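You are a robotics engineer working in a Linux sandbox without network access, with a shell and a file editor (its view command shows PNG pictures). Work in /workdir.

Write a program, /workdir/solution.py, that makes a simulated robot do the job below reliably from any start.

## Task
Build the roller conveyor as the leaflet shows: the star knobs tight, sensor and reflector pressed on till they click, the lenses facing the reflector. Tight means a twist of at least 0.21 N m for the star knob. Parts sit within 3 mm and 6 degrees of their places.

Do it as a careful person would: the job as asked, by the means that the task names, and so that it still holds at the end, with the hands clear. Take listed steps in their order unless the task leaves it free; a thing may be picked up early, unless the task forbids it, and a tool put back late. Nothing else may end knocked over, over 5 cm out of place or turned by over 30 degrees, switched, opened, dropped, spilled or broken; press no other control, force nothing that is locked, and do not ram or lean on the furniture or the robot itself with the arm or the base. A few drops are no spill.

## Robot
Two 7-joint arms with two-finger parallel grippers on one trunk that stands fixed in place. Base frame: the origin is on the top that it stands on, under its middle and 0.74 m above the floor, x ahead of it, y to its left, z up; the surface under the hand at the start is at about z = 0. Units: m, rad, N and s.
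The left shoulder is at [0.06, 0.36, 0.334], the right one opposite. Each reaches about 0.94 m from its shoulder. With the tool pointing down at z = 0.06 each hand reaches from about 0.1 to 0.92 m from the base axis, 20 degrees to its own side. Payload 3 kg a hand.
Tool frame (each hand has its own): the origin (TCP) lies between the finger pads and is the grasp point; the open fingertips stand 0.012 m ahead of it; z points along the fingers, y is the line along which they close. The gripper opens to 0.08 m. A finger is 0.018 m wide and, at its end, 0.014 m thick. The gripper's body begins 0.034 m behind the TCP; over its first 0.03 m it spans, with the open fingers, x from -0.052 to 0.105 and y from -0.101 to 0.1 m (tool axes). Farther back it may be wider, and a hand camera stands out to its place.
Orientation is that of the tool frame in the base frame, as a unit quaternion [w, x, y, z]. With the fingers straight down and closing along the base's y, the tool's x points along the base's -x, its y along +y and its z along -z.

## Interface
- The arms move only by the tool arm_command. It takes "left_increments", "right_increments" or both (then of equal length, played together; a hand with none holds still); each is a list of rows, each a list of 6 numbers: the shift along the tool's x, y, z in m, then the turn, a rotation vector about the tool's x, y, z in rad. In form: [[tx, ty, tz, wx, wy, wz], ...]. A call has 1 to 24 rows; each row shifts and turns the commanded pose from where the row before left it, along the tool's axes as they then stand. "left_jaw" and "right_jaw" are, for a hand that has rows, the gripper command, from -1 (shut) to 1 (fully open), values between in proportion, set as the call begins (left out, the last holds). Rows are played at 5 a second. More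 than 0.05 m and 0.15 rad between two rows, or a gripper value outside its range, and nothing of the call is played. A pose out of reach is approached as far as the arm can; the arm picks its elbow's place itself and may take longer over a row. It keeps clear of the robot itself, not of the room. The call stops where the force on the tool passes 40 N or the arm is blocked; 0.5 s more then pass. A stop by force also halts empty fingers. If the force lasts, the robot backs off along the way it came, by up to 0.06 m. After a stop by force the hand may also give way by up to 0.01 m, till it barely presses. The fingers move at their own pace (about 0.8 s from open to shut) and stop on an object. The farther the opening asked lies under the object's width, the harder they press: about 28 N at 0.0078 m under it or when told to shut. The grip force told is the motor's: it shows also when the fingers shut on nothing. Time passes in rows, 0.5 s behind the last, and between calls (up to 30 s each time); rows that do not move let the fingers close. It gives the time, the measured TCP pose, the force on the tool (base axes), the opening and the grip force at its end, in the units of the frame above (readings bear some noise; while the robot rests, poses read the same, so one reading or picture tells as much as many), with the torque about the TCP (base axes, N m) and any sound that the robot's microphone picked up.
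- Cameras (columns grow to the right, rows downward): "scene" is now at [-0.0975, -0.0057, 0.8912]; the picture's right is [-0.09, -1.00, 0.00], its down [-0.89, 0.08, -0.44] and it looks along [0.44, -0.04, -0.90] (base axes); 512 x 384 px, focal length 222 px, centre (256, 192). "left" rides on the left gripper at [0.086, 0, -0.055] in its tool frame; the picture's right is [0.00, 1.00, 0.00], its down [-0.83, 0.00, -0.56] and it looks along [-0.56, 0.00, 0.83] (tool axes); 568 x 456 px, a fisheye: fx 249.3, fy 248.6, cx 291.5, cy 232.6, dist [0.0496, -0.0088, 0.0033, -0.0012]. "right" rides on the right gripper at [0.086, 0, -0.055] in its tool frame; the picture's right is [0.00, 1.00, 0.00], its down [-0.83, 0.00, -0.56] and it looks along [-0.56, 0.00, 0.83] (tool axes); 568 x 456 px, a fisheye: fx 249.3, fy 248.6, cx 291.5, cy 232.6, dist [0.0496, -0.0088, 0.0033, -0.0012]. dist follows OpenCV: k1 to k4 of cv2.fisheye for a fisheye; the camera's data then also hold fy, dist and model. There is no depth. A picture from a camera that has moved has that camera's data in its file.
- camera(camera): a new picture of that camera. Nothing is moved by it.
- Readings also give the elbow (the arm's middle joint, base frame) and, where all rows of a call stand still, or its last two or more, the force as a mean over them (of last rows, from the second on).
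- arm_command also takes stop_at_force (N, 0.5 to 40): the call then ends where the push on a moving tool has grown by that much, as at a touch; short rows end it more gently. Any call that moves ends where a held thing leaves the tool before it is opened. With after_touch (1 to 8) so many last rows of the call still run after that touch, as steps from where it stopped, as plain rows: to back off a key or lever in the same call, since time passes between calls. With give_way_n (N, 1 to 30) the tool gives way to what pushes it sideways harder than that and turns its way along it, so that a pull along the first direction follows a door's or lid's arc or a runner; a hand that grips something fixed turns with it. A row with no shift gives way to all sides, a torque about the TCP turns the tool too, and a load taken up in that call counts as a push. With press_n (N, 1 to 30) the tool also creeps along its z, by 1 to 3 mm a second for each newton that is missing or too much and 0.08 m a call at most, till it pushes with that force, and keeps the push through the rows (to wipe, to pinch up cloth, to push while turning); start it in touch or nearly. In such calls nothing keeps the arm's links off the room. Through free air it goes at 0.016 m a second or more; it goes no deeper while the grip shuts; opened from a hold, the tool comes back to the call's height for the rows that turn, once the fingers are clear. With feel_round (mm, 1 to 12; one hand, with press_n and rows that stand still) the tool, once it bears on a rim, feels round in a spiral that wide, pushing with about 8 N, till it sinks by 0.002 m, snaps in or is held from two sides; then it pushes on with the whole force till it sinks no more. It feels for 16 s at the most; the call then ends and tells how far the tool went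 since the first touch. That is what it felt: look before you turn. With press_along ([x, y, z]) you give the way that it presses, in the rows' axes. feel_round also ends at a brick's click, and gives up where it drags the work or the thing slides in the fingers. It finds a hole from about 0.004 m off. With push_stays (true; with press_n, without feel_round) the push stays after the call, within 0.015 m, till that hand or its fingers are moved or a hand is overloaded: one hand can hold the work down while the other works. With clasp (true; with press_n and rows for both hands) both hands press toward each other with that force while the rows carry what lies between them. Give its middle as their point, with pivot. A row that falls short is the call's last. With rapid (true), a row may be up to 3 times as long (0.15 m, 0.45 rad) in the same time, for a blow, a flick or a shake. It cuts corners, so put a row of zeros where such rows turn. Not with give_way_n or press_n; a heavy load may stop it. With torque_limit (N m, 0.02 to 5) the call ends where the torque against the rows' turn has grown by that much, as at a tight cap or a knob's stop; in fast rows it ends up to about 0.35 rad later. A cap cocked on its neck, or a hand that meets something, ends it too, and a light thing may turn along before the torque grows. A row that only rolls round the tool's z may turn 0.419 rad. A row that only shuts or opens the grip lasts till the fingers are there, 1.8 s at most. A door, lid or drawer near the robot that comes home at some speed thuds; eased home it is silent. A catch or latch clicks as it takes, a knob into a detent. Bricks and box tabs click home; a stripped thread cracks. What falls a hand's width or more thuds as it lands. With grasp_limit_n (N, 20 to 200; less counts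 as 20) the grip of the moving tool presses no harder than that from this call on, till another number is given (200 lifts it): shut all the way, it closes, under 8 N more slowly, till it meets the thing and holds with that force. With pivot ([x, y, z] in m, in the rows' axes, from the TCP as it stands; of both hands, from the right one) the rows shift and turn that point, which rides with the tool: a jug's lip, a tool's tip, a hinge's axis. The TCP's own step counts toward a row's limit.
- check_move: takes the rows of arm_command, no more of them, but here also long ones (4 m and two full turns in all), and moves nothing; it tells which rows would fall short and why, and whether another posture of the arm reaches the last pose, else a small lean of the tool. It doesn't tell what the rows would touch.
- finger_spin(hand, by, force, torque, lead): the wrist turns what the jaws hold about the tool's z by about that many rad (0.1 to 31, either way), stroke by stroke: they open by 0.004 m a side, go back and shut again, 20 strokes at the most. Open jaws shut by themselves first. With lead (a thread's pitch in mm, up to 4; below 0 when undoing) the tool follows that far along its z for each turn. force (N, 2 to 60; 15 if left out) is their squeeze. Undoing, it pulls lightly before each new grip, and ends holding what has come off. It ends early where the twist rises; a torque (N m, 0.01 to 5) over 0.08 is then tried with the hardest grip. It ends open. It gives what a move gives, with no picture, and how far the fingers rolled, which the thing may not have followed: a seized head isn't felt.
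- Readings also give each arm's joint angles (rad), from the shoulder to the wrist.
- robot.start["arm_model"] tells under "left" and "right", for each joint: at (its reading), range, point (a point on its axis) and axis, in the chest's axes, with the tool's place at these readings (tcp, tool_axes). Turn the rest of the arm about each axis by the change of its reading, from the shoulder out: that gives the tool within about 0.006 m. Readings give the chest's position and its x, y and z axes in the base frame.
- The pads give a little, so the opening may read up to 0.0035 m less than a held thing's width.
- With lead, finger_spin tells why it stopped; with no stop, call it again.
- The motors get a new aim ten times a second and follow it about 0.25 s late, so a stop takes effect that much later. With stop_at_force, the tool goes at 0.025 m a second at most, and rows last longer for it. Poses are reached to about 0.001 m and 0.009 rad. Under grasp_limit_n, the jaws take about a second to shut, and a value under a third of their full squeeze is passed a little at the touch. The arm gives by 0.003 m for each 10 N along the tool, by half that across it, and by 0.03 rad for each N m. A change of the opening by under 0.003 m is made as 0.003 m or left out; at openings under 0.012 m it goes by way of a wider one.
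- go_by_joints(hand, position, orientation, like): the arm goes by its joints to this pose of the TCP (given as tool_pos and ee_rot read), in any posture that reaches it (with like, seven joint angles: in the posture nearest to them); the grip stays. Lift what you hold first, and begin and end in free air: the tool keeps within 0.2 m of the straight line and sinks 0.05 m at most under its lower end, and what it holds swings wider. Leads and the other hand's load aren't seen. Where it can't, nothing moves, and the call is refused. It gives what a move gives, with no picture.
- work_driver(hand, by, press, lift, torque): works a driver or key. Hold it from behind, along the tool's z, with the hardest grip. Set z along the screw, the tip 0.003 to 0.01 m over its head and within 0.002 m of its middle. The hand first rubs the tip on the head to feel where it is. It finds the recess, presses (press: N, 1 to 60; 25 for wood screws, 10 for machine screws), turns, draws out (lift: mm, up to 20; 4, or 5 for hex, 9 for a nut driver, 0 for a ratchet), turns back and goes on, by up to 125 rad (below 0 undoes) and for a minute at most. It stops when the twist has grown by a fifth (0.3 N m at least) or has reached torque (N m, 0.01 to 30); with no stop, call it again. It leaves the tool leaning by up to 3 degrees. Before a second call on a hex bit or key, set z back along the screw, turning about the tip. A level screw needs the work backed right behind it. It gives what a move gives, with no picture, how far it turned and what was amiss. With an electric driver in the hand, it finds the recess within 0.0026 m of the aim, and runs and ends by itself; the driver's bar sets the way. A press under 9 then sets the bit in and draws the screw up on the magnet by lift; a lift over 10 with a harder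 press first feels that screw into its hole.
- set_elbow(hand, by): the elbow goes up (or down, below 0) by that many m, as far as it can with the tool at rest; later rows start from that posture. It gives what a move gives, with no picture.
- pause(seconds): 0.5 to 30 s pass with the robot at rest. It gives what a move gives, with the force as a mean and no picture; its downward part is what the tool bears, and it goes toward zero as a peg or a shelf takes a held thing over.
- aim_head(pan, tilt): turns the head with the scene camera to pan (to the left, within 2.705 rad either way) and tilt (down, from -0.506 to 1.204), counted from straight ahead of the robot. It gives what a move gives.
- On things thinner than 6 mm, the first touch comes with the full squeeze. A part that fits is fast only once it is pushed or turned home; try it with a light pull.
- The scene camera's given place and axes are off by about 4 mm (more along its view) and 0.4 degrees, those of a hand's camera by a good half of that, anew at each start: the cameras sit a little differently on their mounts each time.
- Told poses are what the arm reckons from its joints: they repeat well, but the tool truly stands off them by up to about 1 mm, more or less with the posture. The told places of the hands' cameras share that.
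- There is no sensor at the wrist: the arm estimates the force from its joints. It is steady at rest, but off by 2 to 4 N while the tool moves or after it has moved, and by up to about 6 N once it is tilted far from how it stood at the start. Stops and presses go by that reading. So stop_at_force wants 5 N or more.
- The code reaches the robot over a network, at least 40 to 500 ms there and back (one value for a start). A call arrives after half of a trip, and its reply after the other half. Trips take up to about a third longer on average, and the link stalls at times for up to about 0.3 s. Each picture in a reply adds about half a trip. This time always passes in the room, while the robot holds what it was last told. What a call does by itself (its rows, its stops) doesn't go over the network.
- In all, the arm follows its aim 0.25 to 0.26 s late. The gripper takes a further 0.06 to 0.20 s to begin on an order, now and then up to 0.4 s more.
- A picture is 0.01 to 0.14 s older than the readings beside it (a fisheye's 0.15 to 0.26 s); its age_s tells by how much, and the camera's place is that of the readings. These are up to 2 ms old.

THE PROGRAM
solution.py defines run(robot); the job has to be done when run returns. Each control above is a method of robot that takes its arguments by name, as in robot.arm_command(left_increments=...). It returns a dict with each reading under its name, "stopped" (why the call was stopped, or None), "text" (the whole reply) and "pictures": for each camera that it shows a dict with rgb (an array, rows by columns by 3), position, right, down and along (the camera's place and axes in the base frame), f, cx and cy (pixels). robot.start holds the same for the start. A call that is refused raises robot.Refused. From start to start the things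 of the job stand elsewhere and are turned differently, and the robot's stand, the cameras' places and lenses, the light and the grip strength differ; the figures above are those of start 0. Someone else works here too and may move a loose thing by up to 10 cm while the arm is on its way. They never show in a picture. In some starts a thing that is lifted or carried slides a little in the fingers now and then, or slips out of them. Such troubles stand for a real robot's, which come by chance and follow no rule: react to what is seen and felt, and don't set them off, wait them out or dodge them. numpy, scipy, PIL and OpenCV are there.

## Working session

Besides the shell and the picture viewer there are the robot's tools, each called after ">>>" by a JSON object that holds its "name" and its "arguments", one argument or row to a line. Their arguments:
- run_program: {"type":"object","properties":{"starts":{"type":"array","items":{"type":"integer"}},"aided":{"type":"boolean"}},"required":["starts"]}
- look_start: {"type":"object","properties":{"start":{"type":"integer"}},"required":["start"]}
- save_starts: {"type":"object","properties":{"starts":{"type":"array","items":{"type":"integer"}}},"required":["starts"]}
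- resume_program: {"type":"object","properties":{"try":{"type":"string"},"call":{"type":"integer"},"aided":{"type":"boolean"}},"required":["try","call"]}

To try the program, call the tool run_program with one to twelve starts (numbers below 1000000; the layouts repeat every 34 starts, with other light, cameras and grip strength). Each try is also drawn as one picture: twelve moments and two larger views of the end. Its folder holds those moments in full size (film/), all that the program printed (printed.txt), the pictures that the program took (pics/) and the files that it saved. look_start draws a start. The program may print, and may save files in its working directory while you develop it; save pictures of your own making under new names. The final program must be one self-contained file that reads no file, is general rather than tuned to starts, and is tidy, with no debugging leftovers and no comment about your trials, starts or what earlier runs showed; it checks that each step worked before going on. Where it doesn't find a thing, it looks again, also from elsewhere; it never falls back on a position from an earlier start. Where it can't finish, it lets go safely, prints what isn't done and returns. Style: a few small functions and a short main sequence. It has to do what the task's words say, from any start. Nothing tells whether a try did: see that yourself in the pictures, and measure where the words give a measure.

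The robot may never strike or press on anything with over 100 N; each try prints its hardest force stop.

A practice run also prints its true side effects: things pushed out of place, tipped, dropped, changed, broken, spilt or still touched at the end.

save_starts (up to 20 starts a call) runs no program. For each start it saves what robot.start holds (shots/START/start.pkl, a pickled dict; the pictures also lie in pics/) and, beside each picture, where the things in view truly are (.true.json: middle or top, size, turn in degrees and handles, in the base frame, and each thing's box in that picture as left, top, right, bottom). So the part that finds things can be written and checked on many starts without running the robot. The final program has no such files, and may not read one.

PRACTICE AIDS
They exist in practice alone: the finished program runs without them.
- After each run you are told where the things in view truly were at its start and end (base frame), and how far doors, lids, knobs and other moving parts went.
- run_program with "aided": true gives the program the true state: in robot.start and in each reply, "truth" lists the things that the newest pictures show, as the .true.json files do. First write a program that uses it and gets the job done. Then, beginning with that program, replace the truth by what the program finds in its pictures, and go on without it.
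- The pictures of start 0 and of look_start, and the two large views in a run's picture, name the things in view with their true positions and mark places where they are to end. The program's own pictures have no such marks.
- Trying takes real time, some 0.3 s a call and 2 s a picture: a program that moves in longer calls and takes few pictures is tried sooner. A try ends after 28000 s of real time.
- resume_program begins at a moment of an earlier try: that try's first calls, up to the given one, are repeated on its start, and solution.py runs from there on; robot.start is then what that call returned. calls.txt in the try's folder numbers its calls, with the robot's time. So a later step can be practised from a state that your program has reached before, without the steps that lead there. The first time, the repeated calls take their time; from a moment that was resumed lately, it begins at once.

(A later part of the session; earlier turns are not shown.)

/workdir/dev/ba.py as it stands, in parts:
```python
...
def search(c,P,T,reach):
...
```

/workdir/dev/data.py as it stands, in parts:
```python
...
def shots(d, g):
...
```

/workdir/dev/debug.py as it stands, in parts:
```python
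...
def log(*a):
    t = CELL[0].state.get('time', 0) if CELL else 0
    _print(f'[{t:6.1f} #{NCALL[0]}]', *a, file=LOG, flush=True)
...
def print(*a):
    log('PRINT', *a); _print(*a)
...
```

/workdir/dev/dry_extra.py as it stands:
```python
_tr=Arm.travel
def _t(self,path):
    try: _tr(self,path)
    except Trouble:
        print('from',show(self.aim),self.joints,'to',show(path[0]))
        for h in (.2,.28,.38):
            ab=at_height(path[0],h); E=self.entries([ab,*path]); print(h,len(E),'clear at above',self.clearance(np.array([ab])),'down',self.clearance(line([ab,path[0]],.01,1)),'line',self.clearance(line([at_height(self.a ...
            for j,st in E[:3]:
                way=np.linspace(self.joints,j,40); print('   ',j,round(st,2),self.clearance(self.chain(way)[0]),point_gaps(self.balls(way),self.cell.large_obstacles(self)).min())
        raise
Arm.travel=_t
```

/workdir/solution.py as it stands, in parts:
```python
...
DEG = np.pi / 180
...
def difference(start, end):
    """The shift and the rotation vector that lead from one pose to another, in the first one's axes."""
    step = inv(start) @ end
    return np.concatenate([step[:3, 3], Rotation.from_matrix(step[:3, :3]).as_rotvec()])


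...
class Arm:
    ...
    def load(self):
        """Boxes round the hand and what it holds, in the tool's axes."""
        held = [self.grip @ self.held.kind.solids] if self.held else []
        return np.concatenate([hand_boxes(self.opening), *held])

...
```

```bash
cd /workdir && cat dev/src/3_vision.py; cat dev/debug.py; cat dev/sub.py; cat dev/lg.sh
```

```text
# ---------------------------------------------------------------- pictures

# Shades as (log red/green, log blue/green, log green) less those of the table top, and the colours they count for.
SHADES = {'table': (0, 0, 0), 'grey': (0.22, -0.05, -0.05), 'black': (0.22, -0.05, -0.9), 'white': (0.25, -0.06, 0.55),
          'wood': (0.42, -0.31, -0.3), 'yellow': (0.36, -1.0, 0.4), 'red': (0.95, -0.15, -0.3),
          'blue': (-0.05, 0.42, -0.2)}
BLENDS = {'metal': ('grey', 'white', 'black'), 'steel': ('grey', 'white'), 'paper': ('grey', 'white'),
          'ground': ('table', 'wood'), 'lens': ('red', 'wood', 'yellow')}


class View:
    """A picture, the pose of its camera, and boxes round the hand that carried the camera."""

    def __init__(self, picture, camera, hand=NOTHING):
        self.lens, self.camera, self.hand = picture, camera, hand
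        self.image = cv2.GaussianBlur(picture['rgb'].astype(np.float32), (0, 0), 0.6)

    @cached_property
    def shares(self):
        """For each shade, how likely each pixel is to be of it."""
        logs = np.log(cv2.GaussianBlur(self.image, (0, 0), 0.7) + 8)
        shades = np.dstack([logs[..., 0] - logs[..., 1], logs[..., 2] - logs[..., 1], logs[..., 1]])
        plain = shades[(abs(shades[..., 1]) < 0.15) & (shades[..., 2] > 3.6)]
        shades -= np.median(plain[plain[:, 0] < np.percentile(plain[:, 0], 8) + 0.09], axis=0)
        odds = np.array([np.exp(-norm((shades - np.float32(shade)) * np.float32([1, 1, 0.22]), axis=2) / 0.03)
                         for shade in SHADES.values()]) + 1e-30
        return dict(zip(SHADES, odds / odds.sum(0)))

    def colour(self, name, points):
        """How far rows of points in the room show a colour."""
        image = sum(self.shares[shade] for shade in BLENDS.get(name, [name]))
        return self.sample(self.pixels(apply(inv(self.camera), points)), image)

    def sharpness(self, points, blockers):
        """How well the camera sees each point: 0 where it is hidden or out of the picture."""
        eye = self.camera[:3, 3]
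        seen = self.inside(self.pixels(apply(inv(self.camera), points)))
        seen[seen] = ~hidden(eye, points[seen], np.concatenate([blockers, self.hand]))
        return seen * abs(eye[2] - points[:, 2]) / norm(eye - points, axis=1) ** 3

    def pixels(self, points):
        """Where points given in the camera's axes appear."""
        lens, radius = self.lens, np.hypot(points[..., 0], points[..., 1]) + 1e-12
        angle = np.arctan2(radius, points[..., 2])
        if 'dist' in lens:
            angle = np.minimum(angle, 1.5)
            bent = angle * np.polyval([*lens['dist'][::-1], 1], angle ** 2)
        else:
            bent = np.tan(np.minimum(angle, 1.5))
        scale = np.array([lens['f'], lens.get('fy', lens['f'])])
        return points[..., :2] * (bent / radius)[..., None] * scale + (lens['cx'], lens['cy'])

    def inside(self, pixels):
        height, width = self.image.shape[:2]
        within = (pixels > 4).all(-1) & (pixels < (width - 5, height - 5)).all(-1)
        return within & (norm(pixels - (self.lens['cx'], self.lens['cy']), axis=-1) < 280)

    def sample(self, pixels, image=None):
        pixels = pixels.astype(np.float32)
        return cv2.remap(self.image if image is None else image, pixels[..., 0], pixels[..., 1], cv2.INTER_LINEAR)

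    def visible(self, edges, place, blockers):
        """The edge points that the camera can see, for a model at a place in the camera's axes."""
        eye = inv(place)[:3, 3]
        sight = eye - edges[:, 0]
        facing = np.einsum('nkj,nj->nk', edges[:, 2:4], sight) > 0
        keep = np.where(edges[:, 4, 0] > 0, facing[:, 0] != facing[:, 1], facing.any(1))
        edges = edges[keep & self.inside(self.pixels(apply(place, edges[:, 0])))]
        points = apply(self.camera @ place, edges[:, 0])
        sight = self.camera[:3, 3] - points
        points += 3 * MM * sight / norm(sight, axis=1)[:, None]
        return edges[~hidden(self.camera[:3, 3], points, np.concatenate([blockers, self.hand]))]

    def nearest_edges(self, edges, place, reach):
        """For each model point the picture's edge beside it: its pixel, its normal and how clear it is."""
        pixels = self.pixels(apply(place, edges[:, 0]))
        along = self.pixels(apply(place, edges[:, 0] + 1e-4 * edges[:, 1])) - pixels
        along /= norm(along, axis=1)[:, None] + 1e-12
        across = along[:, ::-1] * (1, -1)
        offsets = np.arange(-reach - 1, reach + 1.1, 0.5)
        profile = sum(self.sample((pixels + k * along)[:, None] + offsets[:, None] * across[:, None])
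                      for k in (-1, 0, 1)) / 3
        slope = norm(profile[:, 2:] - profile[:, :-2], axis=2)
        before, middle, after = slope[:, :-2], slope[:, 1:-1], slope[:, 2:]
        peaks = np.where((middle >= before) & (middle >= after), middle, 0)
        best = np.arange(len(pixels)), np.argmax(np.sqrt(peaks) * np.exp(-(offsets[2:-2] / reach) ** 2), 1)
        bend = np.minimum(before[best] - 2 * middle[best] + after[best], -1e-6)
        found = offsets[2:-2][best[1]] + np.clip(0.25 * (before[best] - after[best]) / bend, -0.3, 0.3)
        return pixels + found[:, None] * across, across, np.clip((peaks[best] - 2) / 7, 0, 1)


def told_camera(picture):
    axes = np.array([picture['right'], picture['down'], picture['along']]).T
    return pose(picture['position'], Rotation.from_matrix(axes).as_rotvec())


def match(views, kind, places, spread, blockers, reaches):
    """Finds the parameters for which the model's edges fall on those of the pictures.

    places(parameters) gives the model's pose in each camera's axes, spread how far each parameter may be
    from 0. Returns the parameters and the share of visible edge points that lie on a clear edge.
    """
    spread, values, share = np.array(spread, float), np.zeros(len(spread)), 0.0
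    core = kind.solids @ np.diag([1, kind.fill, kind.fill, 1])

    def misses(scaled):
        return np.concatenate([((view.pixels(apply(place, points)) - targets) * normals).sum(1) for view, place,
                               (points, targets, normals, _) in zip(views, places(scaled * spread), found) if len(points)])

    for reach in reaches:
        found = []
        for view, place in zip(views, places(values * spread)):
            seen = view.visible(kind.edges, place, np.concatenate([blockers, view.camera @ place @ core]))
            found.append((seen[:, 0], *(view.nearest_edges(seen, place, reach) if len(seen) else ([], [], []))))
        clear = np.concatenate([entry[3] for entry in found])
        if len(clear) < 12:
            return values * spread, 0.0
        miss = misses(values)
        rates = np.array([(misses(values + 1e-3 * unit) - miss) / 1e-3 for unit in np.eye(len(values))]).T
        for scale in np.geomspace(reach / 2, max(reach / 6, 0.35), 4):
            weights = 2 * clear / (1 + (miss / scale) ** 2)
            step = -np.linalg.solve(rates.T @ (rates * weights[:, None]) + np.eye(len(values)),
                                    rates.T @ (weights * miss) + values)
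            values, miss = values + step, miss + rates @ step
        share = np.mean(clear * np.exp(-(miss / 0.9) ** 2))
    return values * spread, share


def fit(views, kind, starts, spread, blockers, reaches=(5, 4, 3, 2, 1.5)):
    """The best pose of a thing near some starting poses, the first preferred, and the share of edges that agree.

    spread is the doubt along and round the thing's own axes, in mm and degrees.
    """
    cameras, results = [inv(view.camera) for view in views], []
    for start in starts:
        values, share = match(views, kind, lambda v: [camera @ start @ pose(v[:3], v[3:]) for camera in cameras],
                              np.array(spread) * ([MM] * 3 + [DEG] * 3), blockers, reaches)
        results.append((start @ pose(values[:3], values[3:]), share))
    return max(results, key=lambda result: result[1] + 0.02 * (result is results[0]))


def lengthwise(place):
    """Starting poses for a fit, so that it does not take one edge at a part's end for the next."""
    return [place @ shift(x * MM) for x in (0, -2, 2)]


def sweep(views, kind, area, blockers, count, yaws=None):
    """The poses in an area (x0, x1, y0, y1) at which the pictures, laid onto the table, best match a kind's looks."""
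    margin = max(norm(points[:, :2], axis=1).max() for *_, points in kind.looks)
    cell = max(2 * MM, margin / 45)
    rim = int(margin / cell) + 2
    grid = np.mgrid[area[0] - rim * cell:area[1] + rim * cell:cell, area[2] - rim * cell:area[3] + rim * cell:cell]
    layers = {}
    for colour, z in {(colour, points[0, 2]) for colour, _, points in kind.looks}:
        plane = np.dstack([*grid, np.full(grid.shape[1:], kind.height + z)])
        rough = plane[::5, ::5]
        weights = [cv2.resize(view.sharpness(rough.reshape(-1, 3), blockers).reshape(rough.shape[:2]), None, fx=5, fy=5)
                   [:grid.shape[1], :grid.shape[2]] for view in views]
        shown = sum(weight * view.colour(colour, plane) for view, weight in zip(views, weights))
        layers[colour, z] = np.float32((shown + 0.003) / (sum(weights) + 0.01))
    if yaws is None:
        yaws = np.arange(0, 2 * np.pi / kind.symmetry, min(0.26, 7 * MM / margin))
    best, best_yaw = np.full(grid.shape[1:], -np.inf), np.zeros(grid.shape[1:])
    for yaw in yaws:
        score = 0
        for colour, weight, points in kind.looks:
            kernel = np.zeros((2 * rim + 1,) * 2, np.float32)
            np.add.at(kernel, tuple(np.round(apply(turn(z=yaw), points)[:, :2].T / cell).astype(int) + rim), 1)
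            score = score + cv2.filter2D(layers[colour, points[0, 2]], -1, kernel * weight / len(points))
        best_yaw[score > best] = yaw
        best = np.maximum(best, score)
    best[:rim] = best[-rim:] = best[:, :rim] = best[:, -rim:] = -1
    peaks = (best == cv2.dilate(best, np.ones((13, 13)))) & (best > 0)
    found = sorted(zip(*np.nonzero(peaks)), key=lambda at: -best[at])[:count]
    return [(shift(*grid[:, i, j], kind.height) @ turn(z=best_yaw[i, j]), best[i, j]) for i, j in found]




# ---- development logging
import pickle, time, traceback
np.set_printoptions(precision=2, suppress=True, linewidth=220)
LOG = open('log.txt', 'w'); SHOTS = []; CELL = []; NCALL = [0]
def log(*a):
    t = CELL[0].state.get('time', 0) if CELL else 0
    _print(f'[{t:6.1f} #{NCALL[0]}]', *a, file=LOG, flush=True)
def show(P): 
    return f'{P[:3,3]*1000}{Rotation.from_matrix(P[:3,:3]).as_rotvec()/DEG}'
def dshow(A, B):
    d = difference(A, B); return f'{d[:3]*1000}{d[3:]/DEG}'
_init = Cell.__init__
def _i(self, robot):
    _init(self, robot); CELL[:] = [self]
Cell.__init__ = _i
_ir = Arm.verdict
def _r(self, w):
    NCALL[0] += 1; r = _ir(self, w)
    if 'every row' not in r: log('check', show(w[-1]), r.split('short:')[-1][:200])
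    return r
Arm.verdict = _r
_do = Cell.do
def _d(self, control, **kw):
    NCALL[0] += 1
    try: r = _do(self, control, **kw)
    except NoWay as e: log('REFUSED', str(e)[:260], np.array(kw.get('position', [])), np.array(kw.get('like', []))); raise
    side = kw.get('hand') or ('left' if 'left_increments' in kw else 'right')
    opts = {k: v for k, v in kw.items() if 'increments' not in k and k not in ('like', 'position', 'orientation', 'press_along', 'hand')}
    known = ('stops so far', 'time', 'left_', 'right_', 'chest', 'head', 'stopped', 'text', 'pictures', 'truth')
    extra = {k: v for k, v in r.items() if not k.startswith(known) and 'joints allow' not in k and k != 'stops so far'}
    SNAP[NCALL[0]] = snapshot()
    if control == 'go_by_joints': extra['like'] = np.array(kw['like']); extra['off'] = float(round(abs(extra['like'] - r[side + '_joint angles']).max(), 2))
    if r['stopped'] and 'asked' not in r['stopped']: extra['q'] = np.array(r[side + '_joint angles'])
    log(control, side, len(kw.get(side + '_increments', [])), opts, np.array(r[side + '_tool_pos']) * 1000, 'F', np.array(r[side + '_force']), 'T', r[side + '_ft_torque'][2], 'w', r[side + '_width'], (r['stopped'] or '').replace('; the commanded pose now lies on the row\'s line, as far along as the tool got', ''), extra or '')
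    return r
Cell.do = _d
_look = Arm.look
def _l(self):
    robot = self.cell.robot; got = []
    class Spy:
        def camera(s, **k):
            got.append(robot.camera(**k)); return got[0]
    self.cell.robot = Spy()
    try: v = _look(self)
    finally: self.cell.robot = robot
    NCALL[0] += 1; v.n = len(SHOTS); tr = got[0].get('truth')
    if isinstance(tr, dict): tr = tr.get('things', tr)
    SHOTS.append(dict(truth=tr, name=self.name, call=NCALL[0], pic={k: x for k, x in v.lens.items() if k != 'rgb'}, tool=self.pose, mount=self.mount, width=float(self.reading('width')), fits=[]))
    log('look', self.name, v.n); return v
Arm.look = _l
SNAP = {}
KINDS = [FRAME, LEAFLET, *RACKS, *STOCK]
def snapshot():
    c = CELL[0]
    ix = lambda t: None if t is None else c.things.index(t) if t in c.things else None
    return dict(things=[(KINDS.index(t.kind), {k: v for k, v in vars(t).items() if k != 'kind'}) for t in c.things], model=c.robot.start['arm_model'],
                arms=[{k: (ix(v) if k == 'held' else v) for k, v in vars(a).items() if k in ('aim', 'agreed', 'opening', 'held', 'grip', 'mount', 'parked', 'solids', 'links')} for a in c.arms])
def restore(robot, folder, call):
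    snaps = pickle.load(open(f'/workdir/runs/{folder}/snaps.pkl', 'rb')); s = snaps[min(k for k in snaps if k > call) if call + 1 in snaps and False else max(k for k in snaps if k <= call)]
    robot.start.setdefault('arm_model', s['model'])
    robot.start['pictures'] = pickle.load(open('/workdir/shots/0/start.pkl', 'rb'))['pictures']
    c = Cell(robot); NCALL[0] = call
    for k, v in s['things']:
        t = Thing(KINDS[k], v['pose']); vars(t).update(v); c.things.append(t)
    c.frame, c.leaflet = [next(t for t in c.things if t.kind is k) for k in (FRAME, LEAFLET)]
    for a, v in zip(c.arms, s['arms']):
        vars(a).update(v); a.held = None if v['held'] is None else c.things[v['held']]; a.aim = a.pose
    return c
QUIET = []
_find = Cell.find
def _f(self, kind, views, *a, **k):
    QUIET.append(1)
    try: r = _find(self, kind, views, *a, **k)
    finally: QUIET.pop()
    log('find', kind.name, [v.n for v in views], [show(p) for p in r]); return r
Cell.find = _f
_fit = fit
def true_error(kind, place, truth):
    c = [t for t in truth or [] if t['name'] == kind.name]
    if not c: return ''
    t = min(c, key=lambda t: norm(place[:3, 3] - t['centre']))
    err = (place[:3, 3] - t['centre']) * 1000
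    return f"ERR {np.round(err @ place[:3, :3], 1)} yaw {(heading(place) / DEG - t['yaw'] + 15) % 30 - 15:.1f} tilt {np.arccos(min(1, abs(place[2, 2]))) / DEG:.1f}/{t['tilt']}"
def fit(views, kind, start, spread, blockers, *a, **k):
    r = _fit(views, kind, start, spread, blockers, *a, **k); start = start[0]
    if len(views) <= 3 and not QUIET:
        log('   fit', kind.name, [v.n for v in views], dshow(start, r[0]), f'{r[1]:.2f}', true_error(kind, r[0], SHOTS[views[-1].n]['truth']))
        for v in views: SHOTS[v.n]['fits'].append((kind.name, start, r[0], r[1], np.float32(blockers), spread))
    return r
def save_state(name='state.pkl'):
    c = CELL[0]
    pickle.dump(dict(things=[(t.kind.name, t.kind.half, t.pose, t.fitted) for t in c.things], mounts=[a.mount for a in c.arms]), open(name, 'wb'))
def finish():
    pickle.dump(SHOTS, open('shots.pkl', 'wb'))
    pickle.dump(SNAP, open('snaps.pkl', 'wb'))
    if CELL: save_state()
_print = print
def print(*a):
    log('PRINT', *a); _print(*a)
_co = carry_out
def carry_out(cell, step, again):
    log('STEP', step.name); _co(cell, step, again)
_run = run
def run(robot):
    try:
        _run(robot)
    except Exception:
        log(traceback.format_exc()); _print(traceback.format_exc()[-300:])
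    finally:
        finish()
def sub(path, old, new, count=1):
    path=path if '/' in path else __import__('glob').glob(f'/workdir/dev/src/{path}_*.py')[0]
    s=open(path).read(); assert old in s, (path, old); open(path,'w').write(s.replace(old,new,count))
def between(path, start, end, new):
    path=path if '/' in path else __import__('glob').glob(f'/workdir/dev/src/{path}_*.py')[0]
    s=open(path).read(); a=s.index(start); b=s.index(end,a+1) if end else len(s); open(path,'w').write(s[:a]+new+s[b:])
#!/bin/bash
# lg.sh run from to : compact log between call numbers
awk -v a=$2 -v b=$3 '{ if (match($0,/#[0-9]+\]/)) n=substr($0,RSTART+1,RLENGTH-2)+0; if (n>=a && n<=b) print }' /workdir/runs/$1/log.txt | sed -E 's/^\[ *[0-9.]+ //; s/arm_command/cmd/; s/ +/ /g; s/stopped in row ([0-9]+) \([a-z]+ hand\): /STOP\1 /; s/the force on the tool changed by as much as was asked/touch/; s/; the commanded pose is now the measured one//; s/\{\}//; s/stop_at_force/saf/; s/'"'"'//g' | cut -c1-${4:-200}
```

```bash
cd /workdir && ls runs | tail -20; python3 - <<'E'
import re,glob
for f in sorted(glob.glob('runs/026_start*/log.txt')):
    L=open(f).read().split('\n'); step=''; out=[]
    for i,l in enumerate(L):
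        if 'STEP' in l: step=l.split('STEP')[1]
        if 'knob' in step and 'arm_command' in l and ("'stop_at_force': 8" in l or 'feel_round' in l):
            m=re.search(r'\} \[([^\]]*)\] F \[([^\]]*)\]',l); z=float(m.group(1).split()[2]); F=float(m.group(2).split()[2])
            out.append(('f' if 'feel' in l else '| t')+f'{z:.1f}({F:.0f})')
    print(f[9:17],' '.join(out))
E
```

```text
023_start7
024_start7
025_start10
025_start23
025_start27
025_start30
026_start34
026_start35
026_start36
026_start37
026_start38
026_start40
026_start42
026_start43
026_start45
026_start46
027_start0
028_start0
028_start34
028_start68
start34/ | t103.0(1) | t109.7(0) | t103.8(0)
start35/ | t105.8(2) f102.9(2) | t103.2(1) | t112.7(2) f111.0(-0) | t109.9(1) f107.4(-0)
start36/ | t107.6(1) f104.5(1) | t103.7(2) | t106.7(2) f103.8(1) | t108.2(3) f105.6(3)
start37/ | t105.8(1) f103.2(0) | t103.0(-0) | t106.0(1) f102.9(2) | t104.6(2) f103.4(0)
start38/ | t103.5(3) | t103.6(2) | t107.3(-3) | t103.8(1)
start40/ | t106.6(-1) f103.9(0) | t108.8(-0) | t105.3(2) | t110.9(2)
start42/ | t103.6(-1) | t106.7(-0) f103.5(-0) | t104.0(0) | t112.6(-0)
start43/ | t103.8(2) | t103.5(1) | t102.9(2) | t102.9(4)
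start45/ | t103.9(1) | t103.9(2) | t106.5(-0) f103.5(1) | t104.3(2)
start46/ | t103.1(-2) | t110.7(-2) f108.0(0) | t106.6(3) f103.4(4) | t112.7(3)
```

```bash
cd /workdir && grep -n "STEP\|PRINT" runs/026_start35/log.txt | cut -c1-110 | sed -n 10,22p; n=$(grep "STEP star knob 1" runs/026_start35/log.txt | head -1 | sed -E 's/.*#([0-9]+)\].*/\1/'); dev/lg.sh 026_start35 $n $((n+36)) 230
```

```text
311:[ 373.8 #235] STEP far side guide
345:[ 410.2 #257] STEP near side guide
378:[ 444.1 #279] STEP star knob 1
464:[ 596.2 #355] STEP star knob 2
558:[ 743.1 #438] STEP star knob 3
669:[1019.0 #541] STEP star knob 4
756:[1196.0 #618] STEP light sensor
830:[1286.8 #683] STEP reflector
877:[1340.5 #720] STEP end stop
889:[1355.3 #729] PRINT end stop: the left hand was held up: stopped in row 4 (left hand): the held thing left
907:[1383.2 #748] STEP end stop
#279] look right 72
#279] fit side guide [72] [-1.08 0.19 0.11][-0. 0.07 -0.18] 0.90 ERR [-0.5 -0.2 -0.3] yaw -0.1 tilt 0.1/0
#279] fit side guide [72] [-1.6 0.51 0.44][-0.04 -0.21 -0.18] 0.90 ERR [-0.5 -0.3 -0.2] yaw -0.1 tilt 0.4/0
#279] STEP star knob 1
#281] cmd right 3  [331.1 83.7 200.3] F [ 0. -0.3 -0.7] T -0.14 w 0.0271 
#282] go_by_joints right 0  [ 365.7 -504.1 380.4] F [-0.2 -0.3 0.3] T -0.21 w 0.0271 {like: array([-0.26, -0.71, -0.15, 2.59, -0.1 , 1.26, 0.36]), off: 0.01}
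#284] cmd right 7  [ 359.9 -720.6 379.9] F [ 1.1 0. -0.9] T -0.03 w 0.0271 
#285] cmd left 1 {left_jaw: -0.09999999999999987} [360.1 719.1 381.9] F [ 1. -0.3 2.2] T 0.01 w 0.0364 
#286] go_by_joints left 0  [379.3 -0.4 199.8] F [ 1.4 -1.4 1.3] T -0.06 w 0.0364 {like: array([ 0.73, 0.01, 0.12, 2.44, -0. , 0.69, -1.59]), off: 0.21}
#288] cmd left 7  [ 212.1 -100.9 79.8] F [ 1. -1.3 0.5] T 0.03 w 0.0364 
#289] look left 73
#289] fit star knob [73] [ 0.75 0.52 -0.14][ 0.11 -0.29 0.16] 0.66 ERR [ 0.7 -0.1 -0.6] yaw -0.1 tilt 0.3/0
#290] cmd left 2  [212.1 -99.6 46.4] F [ 0.3 -0.8 1.2] T -0.15 w 0.0364 
#291] look left 74
#291] fit star knob [74] [-0.28 -0.1 -0.38][ 0.13 -0.34 0.43] 0.53 ERR [ 0.4 -0.2 -0.9] yaw 0.3 tilt 0.4/0
#291] fit star knob [73, 74] [ 0.1 0.05 -0.34][ 0.15 -0.52 -0.08] 0.60 ERR [ 0.5 -0.1 -0.8] yaw 0.2 tilt 0.5/0
#292] cmd left 2 {saf: 12} [ 212.6 -100.1 21.2] F [ 0.4 -1.7 2.1] T 0.01 w 0.0364 
#293] cmd left 1 {left_jaw: -1.0} [ 212.6 -100.1 21.1] F [ 0.9 -2.1 1.7] T -0.03 w 0.0274 
#294] cmd left 4  [212.4 -99.5 71.5] F [ 0.1 -0.6 -0.1] T 0.04 w 0.0274 
#295] look left 75
#295] fit star knob [75] [-0.1 -0.16 -0. ][-0. -0. -0.04] 0.35 ERR [ 0.6 -0. -0.5] yaw 0.4 tilt 0.7/0
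#295] fit star knob [75] [-0.51 -0.09 -0.11][-0.25 -3.38 -0.05] 0.50 ERR [ 0.2 0.1 -0.6] yaw 0.4 tilt 4.0/0
#297] cmd left 23  [482.2 188.6 124.8] F [1.4 0.2 2.8] T -0.03 w 0.0274 
#298] look left 76
#298] fit star knob [76] [-0.01 -0.08 0. ][-0. 0. 0.01] 0.51 ERR [ 0.6 0.2 -0.2] yaw 0.6 tilt 0.6/5
#298] fit star knob [76] [ 0.1 -0.05 0.09][-0.11 0.54 0.11] 0.52 ERR [ 0.7 0.3 -0.1] yaw 0.7 tilt 1.1/5
#298] fit frame [76] [0.49 0.1 0.12][ 0.01 -0.01 0.01] 0.43 
#299] cmd left 2 {saf: 10} [482.2 188.4 113. ] F [-0.3 -1.1 1.6] T 0.01 w 0.0274 
#300] look left 77
#300] fit star knob [77] [-0.03 -0.01 0. ][-0. 0. -0.02] 0.54 ERR [ 0.6 -0.5 -1. ] yaw 0.0 tilt 0.4/4
#300] fit star knob [77] [ 0.33 -0.07 0.25][-0.08 0.84 -0.14] 0.54 ERR [ 1. -0.6 -0.8] yaw -0.1 tilt 1.2/4
#300] fit frame [77] [ 0.01 -0.05 0.05][-0.04 0.01 0.1 ] 0.42 
#301] cmd left 10 {saf: 8} [482. 188.5 105.8] F [ 1.3 -0.1 2.4] T -0.04 w 0.0274 STOP7 touch 
#302] cmd left 2 {press_n: 8, feel_round: 2.5} [481.9 189. 102.9] F [ 2. -0.6 1.8] T -0.09 w 0.0274 STOP2 it sank and bears again, or is held from two sides {the left tool went since the first touch: [0.0, 0.0005, -0.0025], q: arr
#303] cmd left 1 {left_jaw: 0.0} [481.9 189. 102.8] F [ 1.1 -0.6 1.4] T -0.06 w 0.0404 
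#304] cmd left 5  [482.8 188.6 104.4] F [ 0.6 -2.4 0.7] T -0.02 w 0.0404 
#305] cmd left 1 {left_jaw: -1.0} [482.9 188.6 104.4] F [-0.1 -2. 1.2] T -0.01 w 0.0274 
#306] cmd left 12 {press_n: 6, torque_limit: 0.38} [483. 188.8 103.8] F [0.4 0.3 4.8] T 0.05 w 0.0274 
#307] cmd left 1 {left_jaw: 0.0} [482.5 188.6 102.2] F [ 0.5 -0.9 1.7] T 0.08 w 0.0405 
#308] cmd left 13  [482.9 188.3 102.2] F [ 1. -1.1 1.1] T -0.01 w 0.0405 
#309] cmd left 1 {left_jaw: -1.0} [482.8 189. 102. ] F [ 0.9 -1.1 1.2] T -0.02 w 0.0274 
#310] cmd left 12 {press_n: 6, torque_limit: 0.38} [482.8 188.8 101.6] F [-0.8 0.9 4.4] T 0.02 w 0.0274 
#311] cmd left 1 {left_jaw: 0.0} [482.5 188.8 100.3] F [0.3 0.9 0.8] T 0.04 w 0.0404 
#312] cmd left 13  [482.7 189.8 101.2] F [ 1. -0.5 2.3] T 0.01 w 0.0404 
#313] cmd left 1 {left_jaw: -1.0} [483.2 189.4 101.3] F [ 2.8 -1.9 2.5] T 0.06 w 0.0274 
#314] cmd left 12 {torque_limit: 0.38} [482.1 188.7 101. ] F [ 1.7 -3.6 1.9] T -0.03 w 0.0274 
#315] cmd left 1 {left_jaw: 0.0} [483.1 189.2 101.9] F [ 1.8 -1.1 2.7] T 0.04 w 0.0405 
```

```bash
cd /workdir && cat > dev/slid.py <<'E'
import pickle,glob,sys,numpy as np
sys.path.insert(0,'dev')
src=open('solution.py').read().split('# ---- development logging')[0]; exec(src)
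np.set_printoptions(precision=1,suppress=True,linewidth=200)
def terr(name,place,truth):
    c=[t for t in truth or [] if t['name']==name]
    if not c: return ''
    t=min(c,key=lambda t:norm(place[:3,3]-t['centre'])); e=(place[:3,3]-t['centre'])*1000
    return f"{e@place[:3,:3]} t{np.arccos(min(1,abs(place[2,2])))/DEG:.0f}/{t['tilt']}"
for f in sorted(glob.glob(sys.argv[1]+'/shots.pkl')):
    for n,s in enumerate(pickle.load(open(f,'rb'))):
        F=s['fits']
        for a,b in zip(F,F[1:]):
            if tuple(b[5])==(4,0.5,3,0.5,5,0.5) and b[3]>a[3]+0.12:
                d=difference(b[1],b[2])
                print(f[5:16],n,b[0][:9],f'{a[3]:.2f}>{b[3]:.2f}',d[[0,2]]*1000,f'{d[4]/DEG:.1f}','A',terr(a[0],a[2],s['truth']),'B',terr(b[0],b[2],s['truth']))
E
python3 dev/slid.py 'runs/02[56]_*' | cut -c1-150
```

```text
025_start10 16 side guid 0.49>0.95 [0.  0.3] 2.7 A [ 2.1 -0.6 -1.1] t3/6 B [ 2.2 -0.6 -0.7] t5/6
025_start10 71 reflector 0.72>0.88 [ 1.1 -0.6] -2.4 A [ 1.  -0.  -0.8] t0/0 B [ 0.7  0.  -1.4] t2/0
025_start23 13 side guid 0.66>0.89 [ 0.8 -1.2] -0.6 A [-2.4 -0.3 -1. ] t0/0 B [ 0.3 -0.2 -2.3] t0/0
025_start23 19 star knob 0.35>0.51 [-0.8 -0.9] -3.3 A [ 1.9 -0.1 -0.7] t0/0 B [ 0.8 -0.1 -1.7] t4/0
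025_start23 53 star knob 0.41>0.54 [ 0.1 -0.5] 3.0 A [-0.5  0.3 -0.5] t0/1 B [-0.1  0.3 -1. ] t3/1
025_start23 64 light sen 0.58>0.70 [-1.4  0.7] 0.4 A [ 1.   0.  -0.5] t0/0 B [-0.5  0.1  0.2] t1/0
025_start27 51 star knob 0.36>0.50 [-2.3  2. ] 0.4 A [-0.3 -0.7 -1.3] t0/0 B [-2.6 -0.5  0.7] t1/0
026_start34 43 steel rol 0.54>0.69 [0.6 1.6] -0.9 A [-1.3 -0.4 -0.9] t1/0 B [-0.  -0.5  0.7] t0/0
026_start34 62 side guid 0.64>0.80 [-0.6  0.6] -0.1 A [ 1.1 -0.5 -0.3] t0/0 B [ 1.  -0.6  0.2] t0/0
026_start35 51 steel rol 0.42>0.60 [0.7 1.6] -1.1 A [-0.1  0.  -1.3] t0/1 B [0.5 0.  0.3] t1/1
026_start35 57 steel rol 0.44>0.57 [-0.7 -2.2] 2.7 A [ 0.5 -0.2  0.3] t0/0 B [-0.  -0.  -1.9] t2/0
026_start35 69 side guid 0.74>0.91 [-0.  -1.1] -0.1 A [ 1.2 -1.7  0.2] t9/0 B [ 1.2 -1.8 -0.9] t9/0
026_start35 75 star knob 0.35>0.50 [-0.5 -0.1] -3.4 A [ 0.6 -0.  -0.5] t1/0 B [ 0.2  0.1 -0.6] t4/0
026_start36 34 steel rol 0.56>0.73 [-0.3  1. ] -1.3 A [-0.2 -0.8  0.3] t1/0 B [ 0.3 -1.   1.3] t1/0
026_start36 65 side guid 0.74>0.92 [ 0.3 -1.2] -0.2 A [-0.7 -2.2  1.2] t9/0 B [-0.4 -2.2  0. ] t9/0
026_start36 68 side guid 0.52>0.90 [-0.4  1.9] 3.7 A [ 0.  -0.8 -2. ] t2/6 B [-0.4 -0.6 -0.1] t5/6
026_start36 79 star knob 0.37>0.50 [0.3 0.4] 2.7 A [-0.3  0.1 -0.2] t0/0 B [-0.6  0.1  0.2] t3/0
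026_start36 85 star knob 0.40>0.58 [-0.1  0.5] 0.4 A [-0.8 -0.1  0.5] t0/0 B [-0.6 -0.5  0.9] t0/0
026_start36 88 star knob 0.43>0.61 [0.8 1.3] -2.6 A [-1.7 -0.8  0.7] t1/0 B [ 0.1 -0.9  2. ] t3/0
026_start37 14 drive rol 0.55>0.67 [0.3 0.6] -1.0 A [-0.7 -0.  -1.1] t0/1 B [-0.4 -0.  -0.4] t1/1
026_start37 68 star knob 0.41>0.55 [ 0.3 -0. ] 3.0 A [ 1.1 -0.4 -0. ] t0/0 B [ 0.3 -0.5 -0. ] t3/0
026_start37 80 star knob 0.42>0.59 [0.5 0.1] 3.4 A [ 0.3 -0.6 -0.9] t0/0 B [ 0.6 -0.8 -0.8] t3/0
026_start37 86 star knob 0.32>0.45 [-1.  -0.3] -3.1 A [ 0.4 -0.2 -0.7] t0/0 B [-0.2 -0.  -1. ] t3/0
026_start38 72 star knob 0.39>0.54 [-0.7  0.7] 2.8 A [ 1.8  0.  -0.1] t1/0 B [ 0.8 -0.1  0.7] t3/0
026_start38 84 star knob 0.39>0.53 [0.1 0.3] 3.5 A [ 0.6 -0.2 -0.2] t0/0 B [ 0.6 -0.3  0.2] t4/0
026_start40 62 side guid 0.77>0.91 [-0.3 -0.9] 0.0 A [ 0.8 -0.7  1.4] t9/0 B [ 0.5 -0.7  0.6] t9/0
026_start40 69 star knob 0.42>0.55 [-1.4  1. ] 2.5 A [-0.4  0.6  0.1] t0/1 B [-1.8  0.5  1. ] t2/1
026_start40 75 star knob 0.35>0.50 [-3.6 -3.7] -3.1 A [ 3.6 -0.3  5.1] t0/1 B [-0.4 -0.1  1.4] t3/1
026_start40 102 reflector 0.56>0.71 [0.5 0.4] -2.4 A [ 1.4  1.2 -0.3] t0/1 B [ 1.6  1.2 -0. ] t2/1
026_start40 108 end stop 0.62>0.76 [-1.   0.9] 0.3 A [1.1 0.2 0.3] t12/13 B [0.2 0.2 1.1] t12/13
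026_start42 13 drive rol 0.50>0.64 [1.1 1.2] -0.3 A [ 0.2 -0.7 -0.6] t0/0 B [ 0.6 -0.6  0.6] t1/0
026_start42 64 side guid 0.45>0.90 [-2.7 -3.8] -0.4 A [4.9 0.5 4.5] t0/0 B [0.1 0.9 0.7] t0/0
026_start42 75 side guid 0.69>0.91 [-0.  -1.1] -0.3 A [0.2 0.4 1. ] t5/0 B [ 0.2  0.3 -0.1] t5/0
026_start43 69 side guid 0.50>0.80 [-0.3 -2.7] 1.7 A [ 0.8 -1.3  2.5] t1/7 B [ 0.3 -1.2 -0.1] t1/7
026_start45 14 drive rol 0.54>0.66 [0.6 1.2] 0.1 A [-0.8 -0.5  0.2] t0/1 B [-0.1 -0.6  1.3] t0/1
026_start45 70 side guid 0.69>0.87 [-0.3 -1.3] 0.0 A [ 0.2 -1.6  1.1] t14/3 B [-0.1 -1.6 -0.2] t14/3
026_start46 47 steel rol 0.39>0.58 [-0.3 -3.5] 0.8 A [0.3 0.  5.2] t0/25 B [0.7 0.6 1.7] t1/25
026_start46 72 side guid 0.45>0.77 [-0.6 -4.2] 3.2 A [1.6 0.2 4.8] t0/3 B [-0.4 -0.5  0.6] t3/3
026_start46 89 star knob 0.40>0.54 [-0.9  0.9] 2.3 A [ 0.8 -0.5  0.2] t0/0 B [-0.4 -0.3  1. ] t3/0
026_start46 91 star knob 0.30>0.54 [ 3.1 -3.7] 1.4 A [-5.   0.5  4.1] t0/2 B [-1.2  0.3  0.4] t1/2
026_start46 95 star knob 0.40>0.53 [-0.2  0.8] 3.3 A [ 1.  -0.6  0.1] t0/0 B [ 0.3 -0.7  0.9] t4/0
```

```bash
cd /workdir && grep -h "feel_round" runs/02[1-6]_*/log.txt | sed -E 's/.*hand\): //; s/\{.*//' | sort | uniq -c; grep -n "STEP\|PRINT" runs/026_start34/log.txt | cut -c1-170 | sed -n 10,30p; sed -n 1,40p dev/dry.py
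```

```text
      1 [ 175.0 #88] arm_command right 2 
      1 [ 904.1 #488] arm_command left 2 
      1 [1502.4 #766] arm_command left 2 
     53 it sank and bears again, or is held from two sides; the commanded pose is now the measured one 
      1 the force on the tool passed its limit at 40 N (the readings are from after the stop); the commanded pose is now the measured one 
336:[ 411.8 #239] STEP star knob 1
441:[ 597.3 #334] STEP star knob 2
476:[ 671.7 #362] PRINT star knob 2: the star knob has left its stud
500:[ 705.7 #385] STEP star knob 2
585:[ 985.0 #473] PRINT star knob 2: no arm finds a way to the star knob
607:[1021.6 #493] STEP star knob 2
702:[1241.2 #582] STEP star knob 3
739:[1342.4 #622] PRINT star knob 3: the left hand was held up: stopped in row 4 (left hand): the held thing left the tool; the commanded pose is now the measured one
762:[1375.1 #644] STEP star knob 3
781:[1434.8 #662] PRINT star knob 3: the left hand was held up: stopped in row 4 (left hand): the held thing left the tool; the commanded pose is now the measured one
803:[1468.7 #683] STEP star knob 3
819:[1531.8 #701] PRINT star knob 3: the left hand was held up: stopped in row 4 (left hand): the held thing left the tool; the commanded pose is now the measured one
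841:[1564.1 #722] STEP star knob 3
863:[1660.1 #743] PRINT star knob 3: the right hand was held up: stopped in row 2 (right hand): the force on the tool passed its limit at 46 N (the readings are from afte
886:[1692.5 #765] STEP star knob 3
917:[1797.2 #800] PRINT star knob 3: the left hand was held up: stopped in row 3 (left hand): the force on the tool passed its limit at 45 N (the readings are from after 
919:[1798.5 #801] PRINT Stopped: gave up on the star knob 3. Not done: star knob 3, star knob 4, light sensor, reflector, end stop.
"""dry run of the planner with a kinematic fake robot: python3 dev/dry.py main.py starts..."""
import sys, time, traceback; sys.path.insert(0,'/workdir/dev')
from data import *
exec(code()+(open(sys.argv[1]).read() if sys.argv[1]!='-' else ''))
np.set_printoptions(precision=1,suppress=True,linewidth=200)
import os; VERB=os.environ.get('V')
LEAF=pickle.load(open('/workdir/dev/leaf.pkl','rb'))
def log(*a):
    if VERB: print(*a)
def show(P): return f'{P[:3,3]*1000}{Rotation.from_matrix(P[:3,:3]).as_rotvec()/DEG}'
dshow=lambda a,b:''
save_state=lambda *a:None
def world(s):
    T=truth(s); F=shift(.407,round((LEAF[s][0][1,3]-.043)/.1)*.1+.043,.06); W={FRAME:[F]}
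    L=F@LEAF[s][1]; W[LEAFLET]=[shift(L[0,3],L[1,3],.006)@turn(z=heading(L))]
    while gap(W[LEAFLET][0]@LEAFLET.solids,F@FRAME.solids)<0: W[LEAFLET][0]=shift(.002)@W[LEAFLET][0]
    if s==27: T.append(dict(name='light sensor',centre=[.183,-.384,.018],yaw=-113))
    for k in STOCK:
        W[k]=[shift(*t['centre'][:2],k.height)@turn(z=(t['yaw']+{END_STOP:90,SENSOR:-90,REFLECTOR:90}.get(k,0))*DEG) for t in T if t['name']==k.name]
    R=W[DRIVE_ROLLER]+W[STEEL_ROLLER]
    for k,sg in zip(RACKS,(1,-1)):
        r=[p for p in R if (p[1,3]-F[1,3])*sg>0]; W[k]=[shift(*np.mean([p[:2,3] for p in r],0),.011)@turn(z=heading(r[0]))]
    return W
class Fake:
    class Refused(Exception): pass
    def __init__(s,n):
        s.start=pickle.load(open(f'/workdir/shots/{n}/start.pkl','rb')); s.st={k:v for k,v in s.start.items() if k not in('pictures',)}; s.t=0; s.calls=0; s.notes=[]; s.aims={}
    def arm(s,n): return [a for a in CELL[0].arms if a.name==n][0]
    def put(s,a,q):
        P=a.chain(q[None])[0][0]; s.st=dict(s.st); s.st[a.name+'_joint angles']=q; s.st[a.name+'_tool_pos']=P[:3,3]
        s.st[a.name+'_ee_rot']=np.roll(Rotation.from_matrix(P[:3,:3]).as_quat(),1); s.st.update(stopped=None,text='tight click',time=s.t,heard='snap'); s.calls+=1; return s.st
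    def rows(s,a,rows):
        P=a.aim; ps=[P]
        for r in rows: P=P@pose(r[:3],r[3:]); ps.append(P)
        return line(ps,.02,.1)
    def arm_command(s,**k):
        n='left' if 'left_increments' in k else 'right'; a=s.arm(n); P=s.aims.get(n,a.pose); ps=[P]
        for r in k[n+'_increments']:
            assert norm(r[:3])<=.05 and (norm(r[3:])<=.15 or (norm(r[:5])==0 and abs(r[5])<=.419)),r
            P=P@pose(r[:3],r[3:]); ps.append(P)
```

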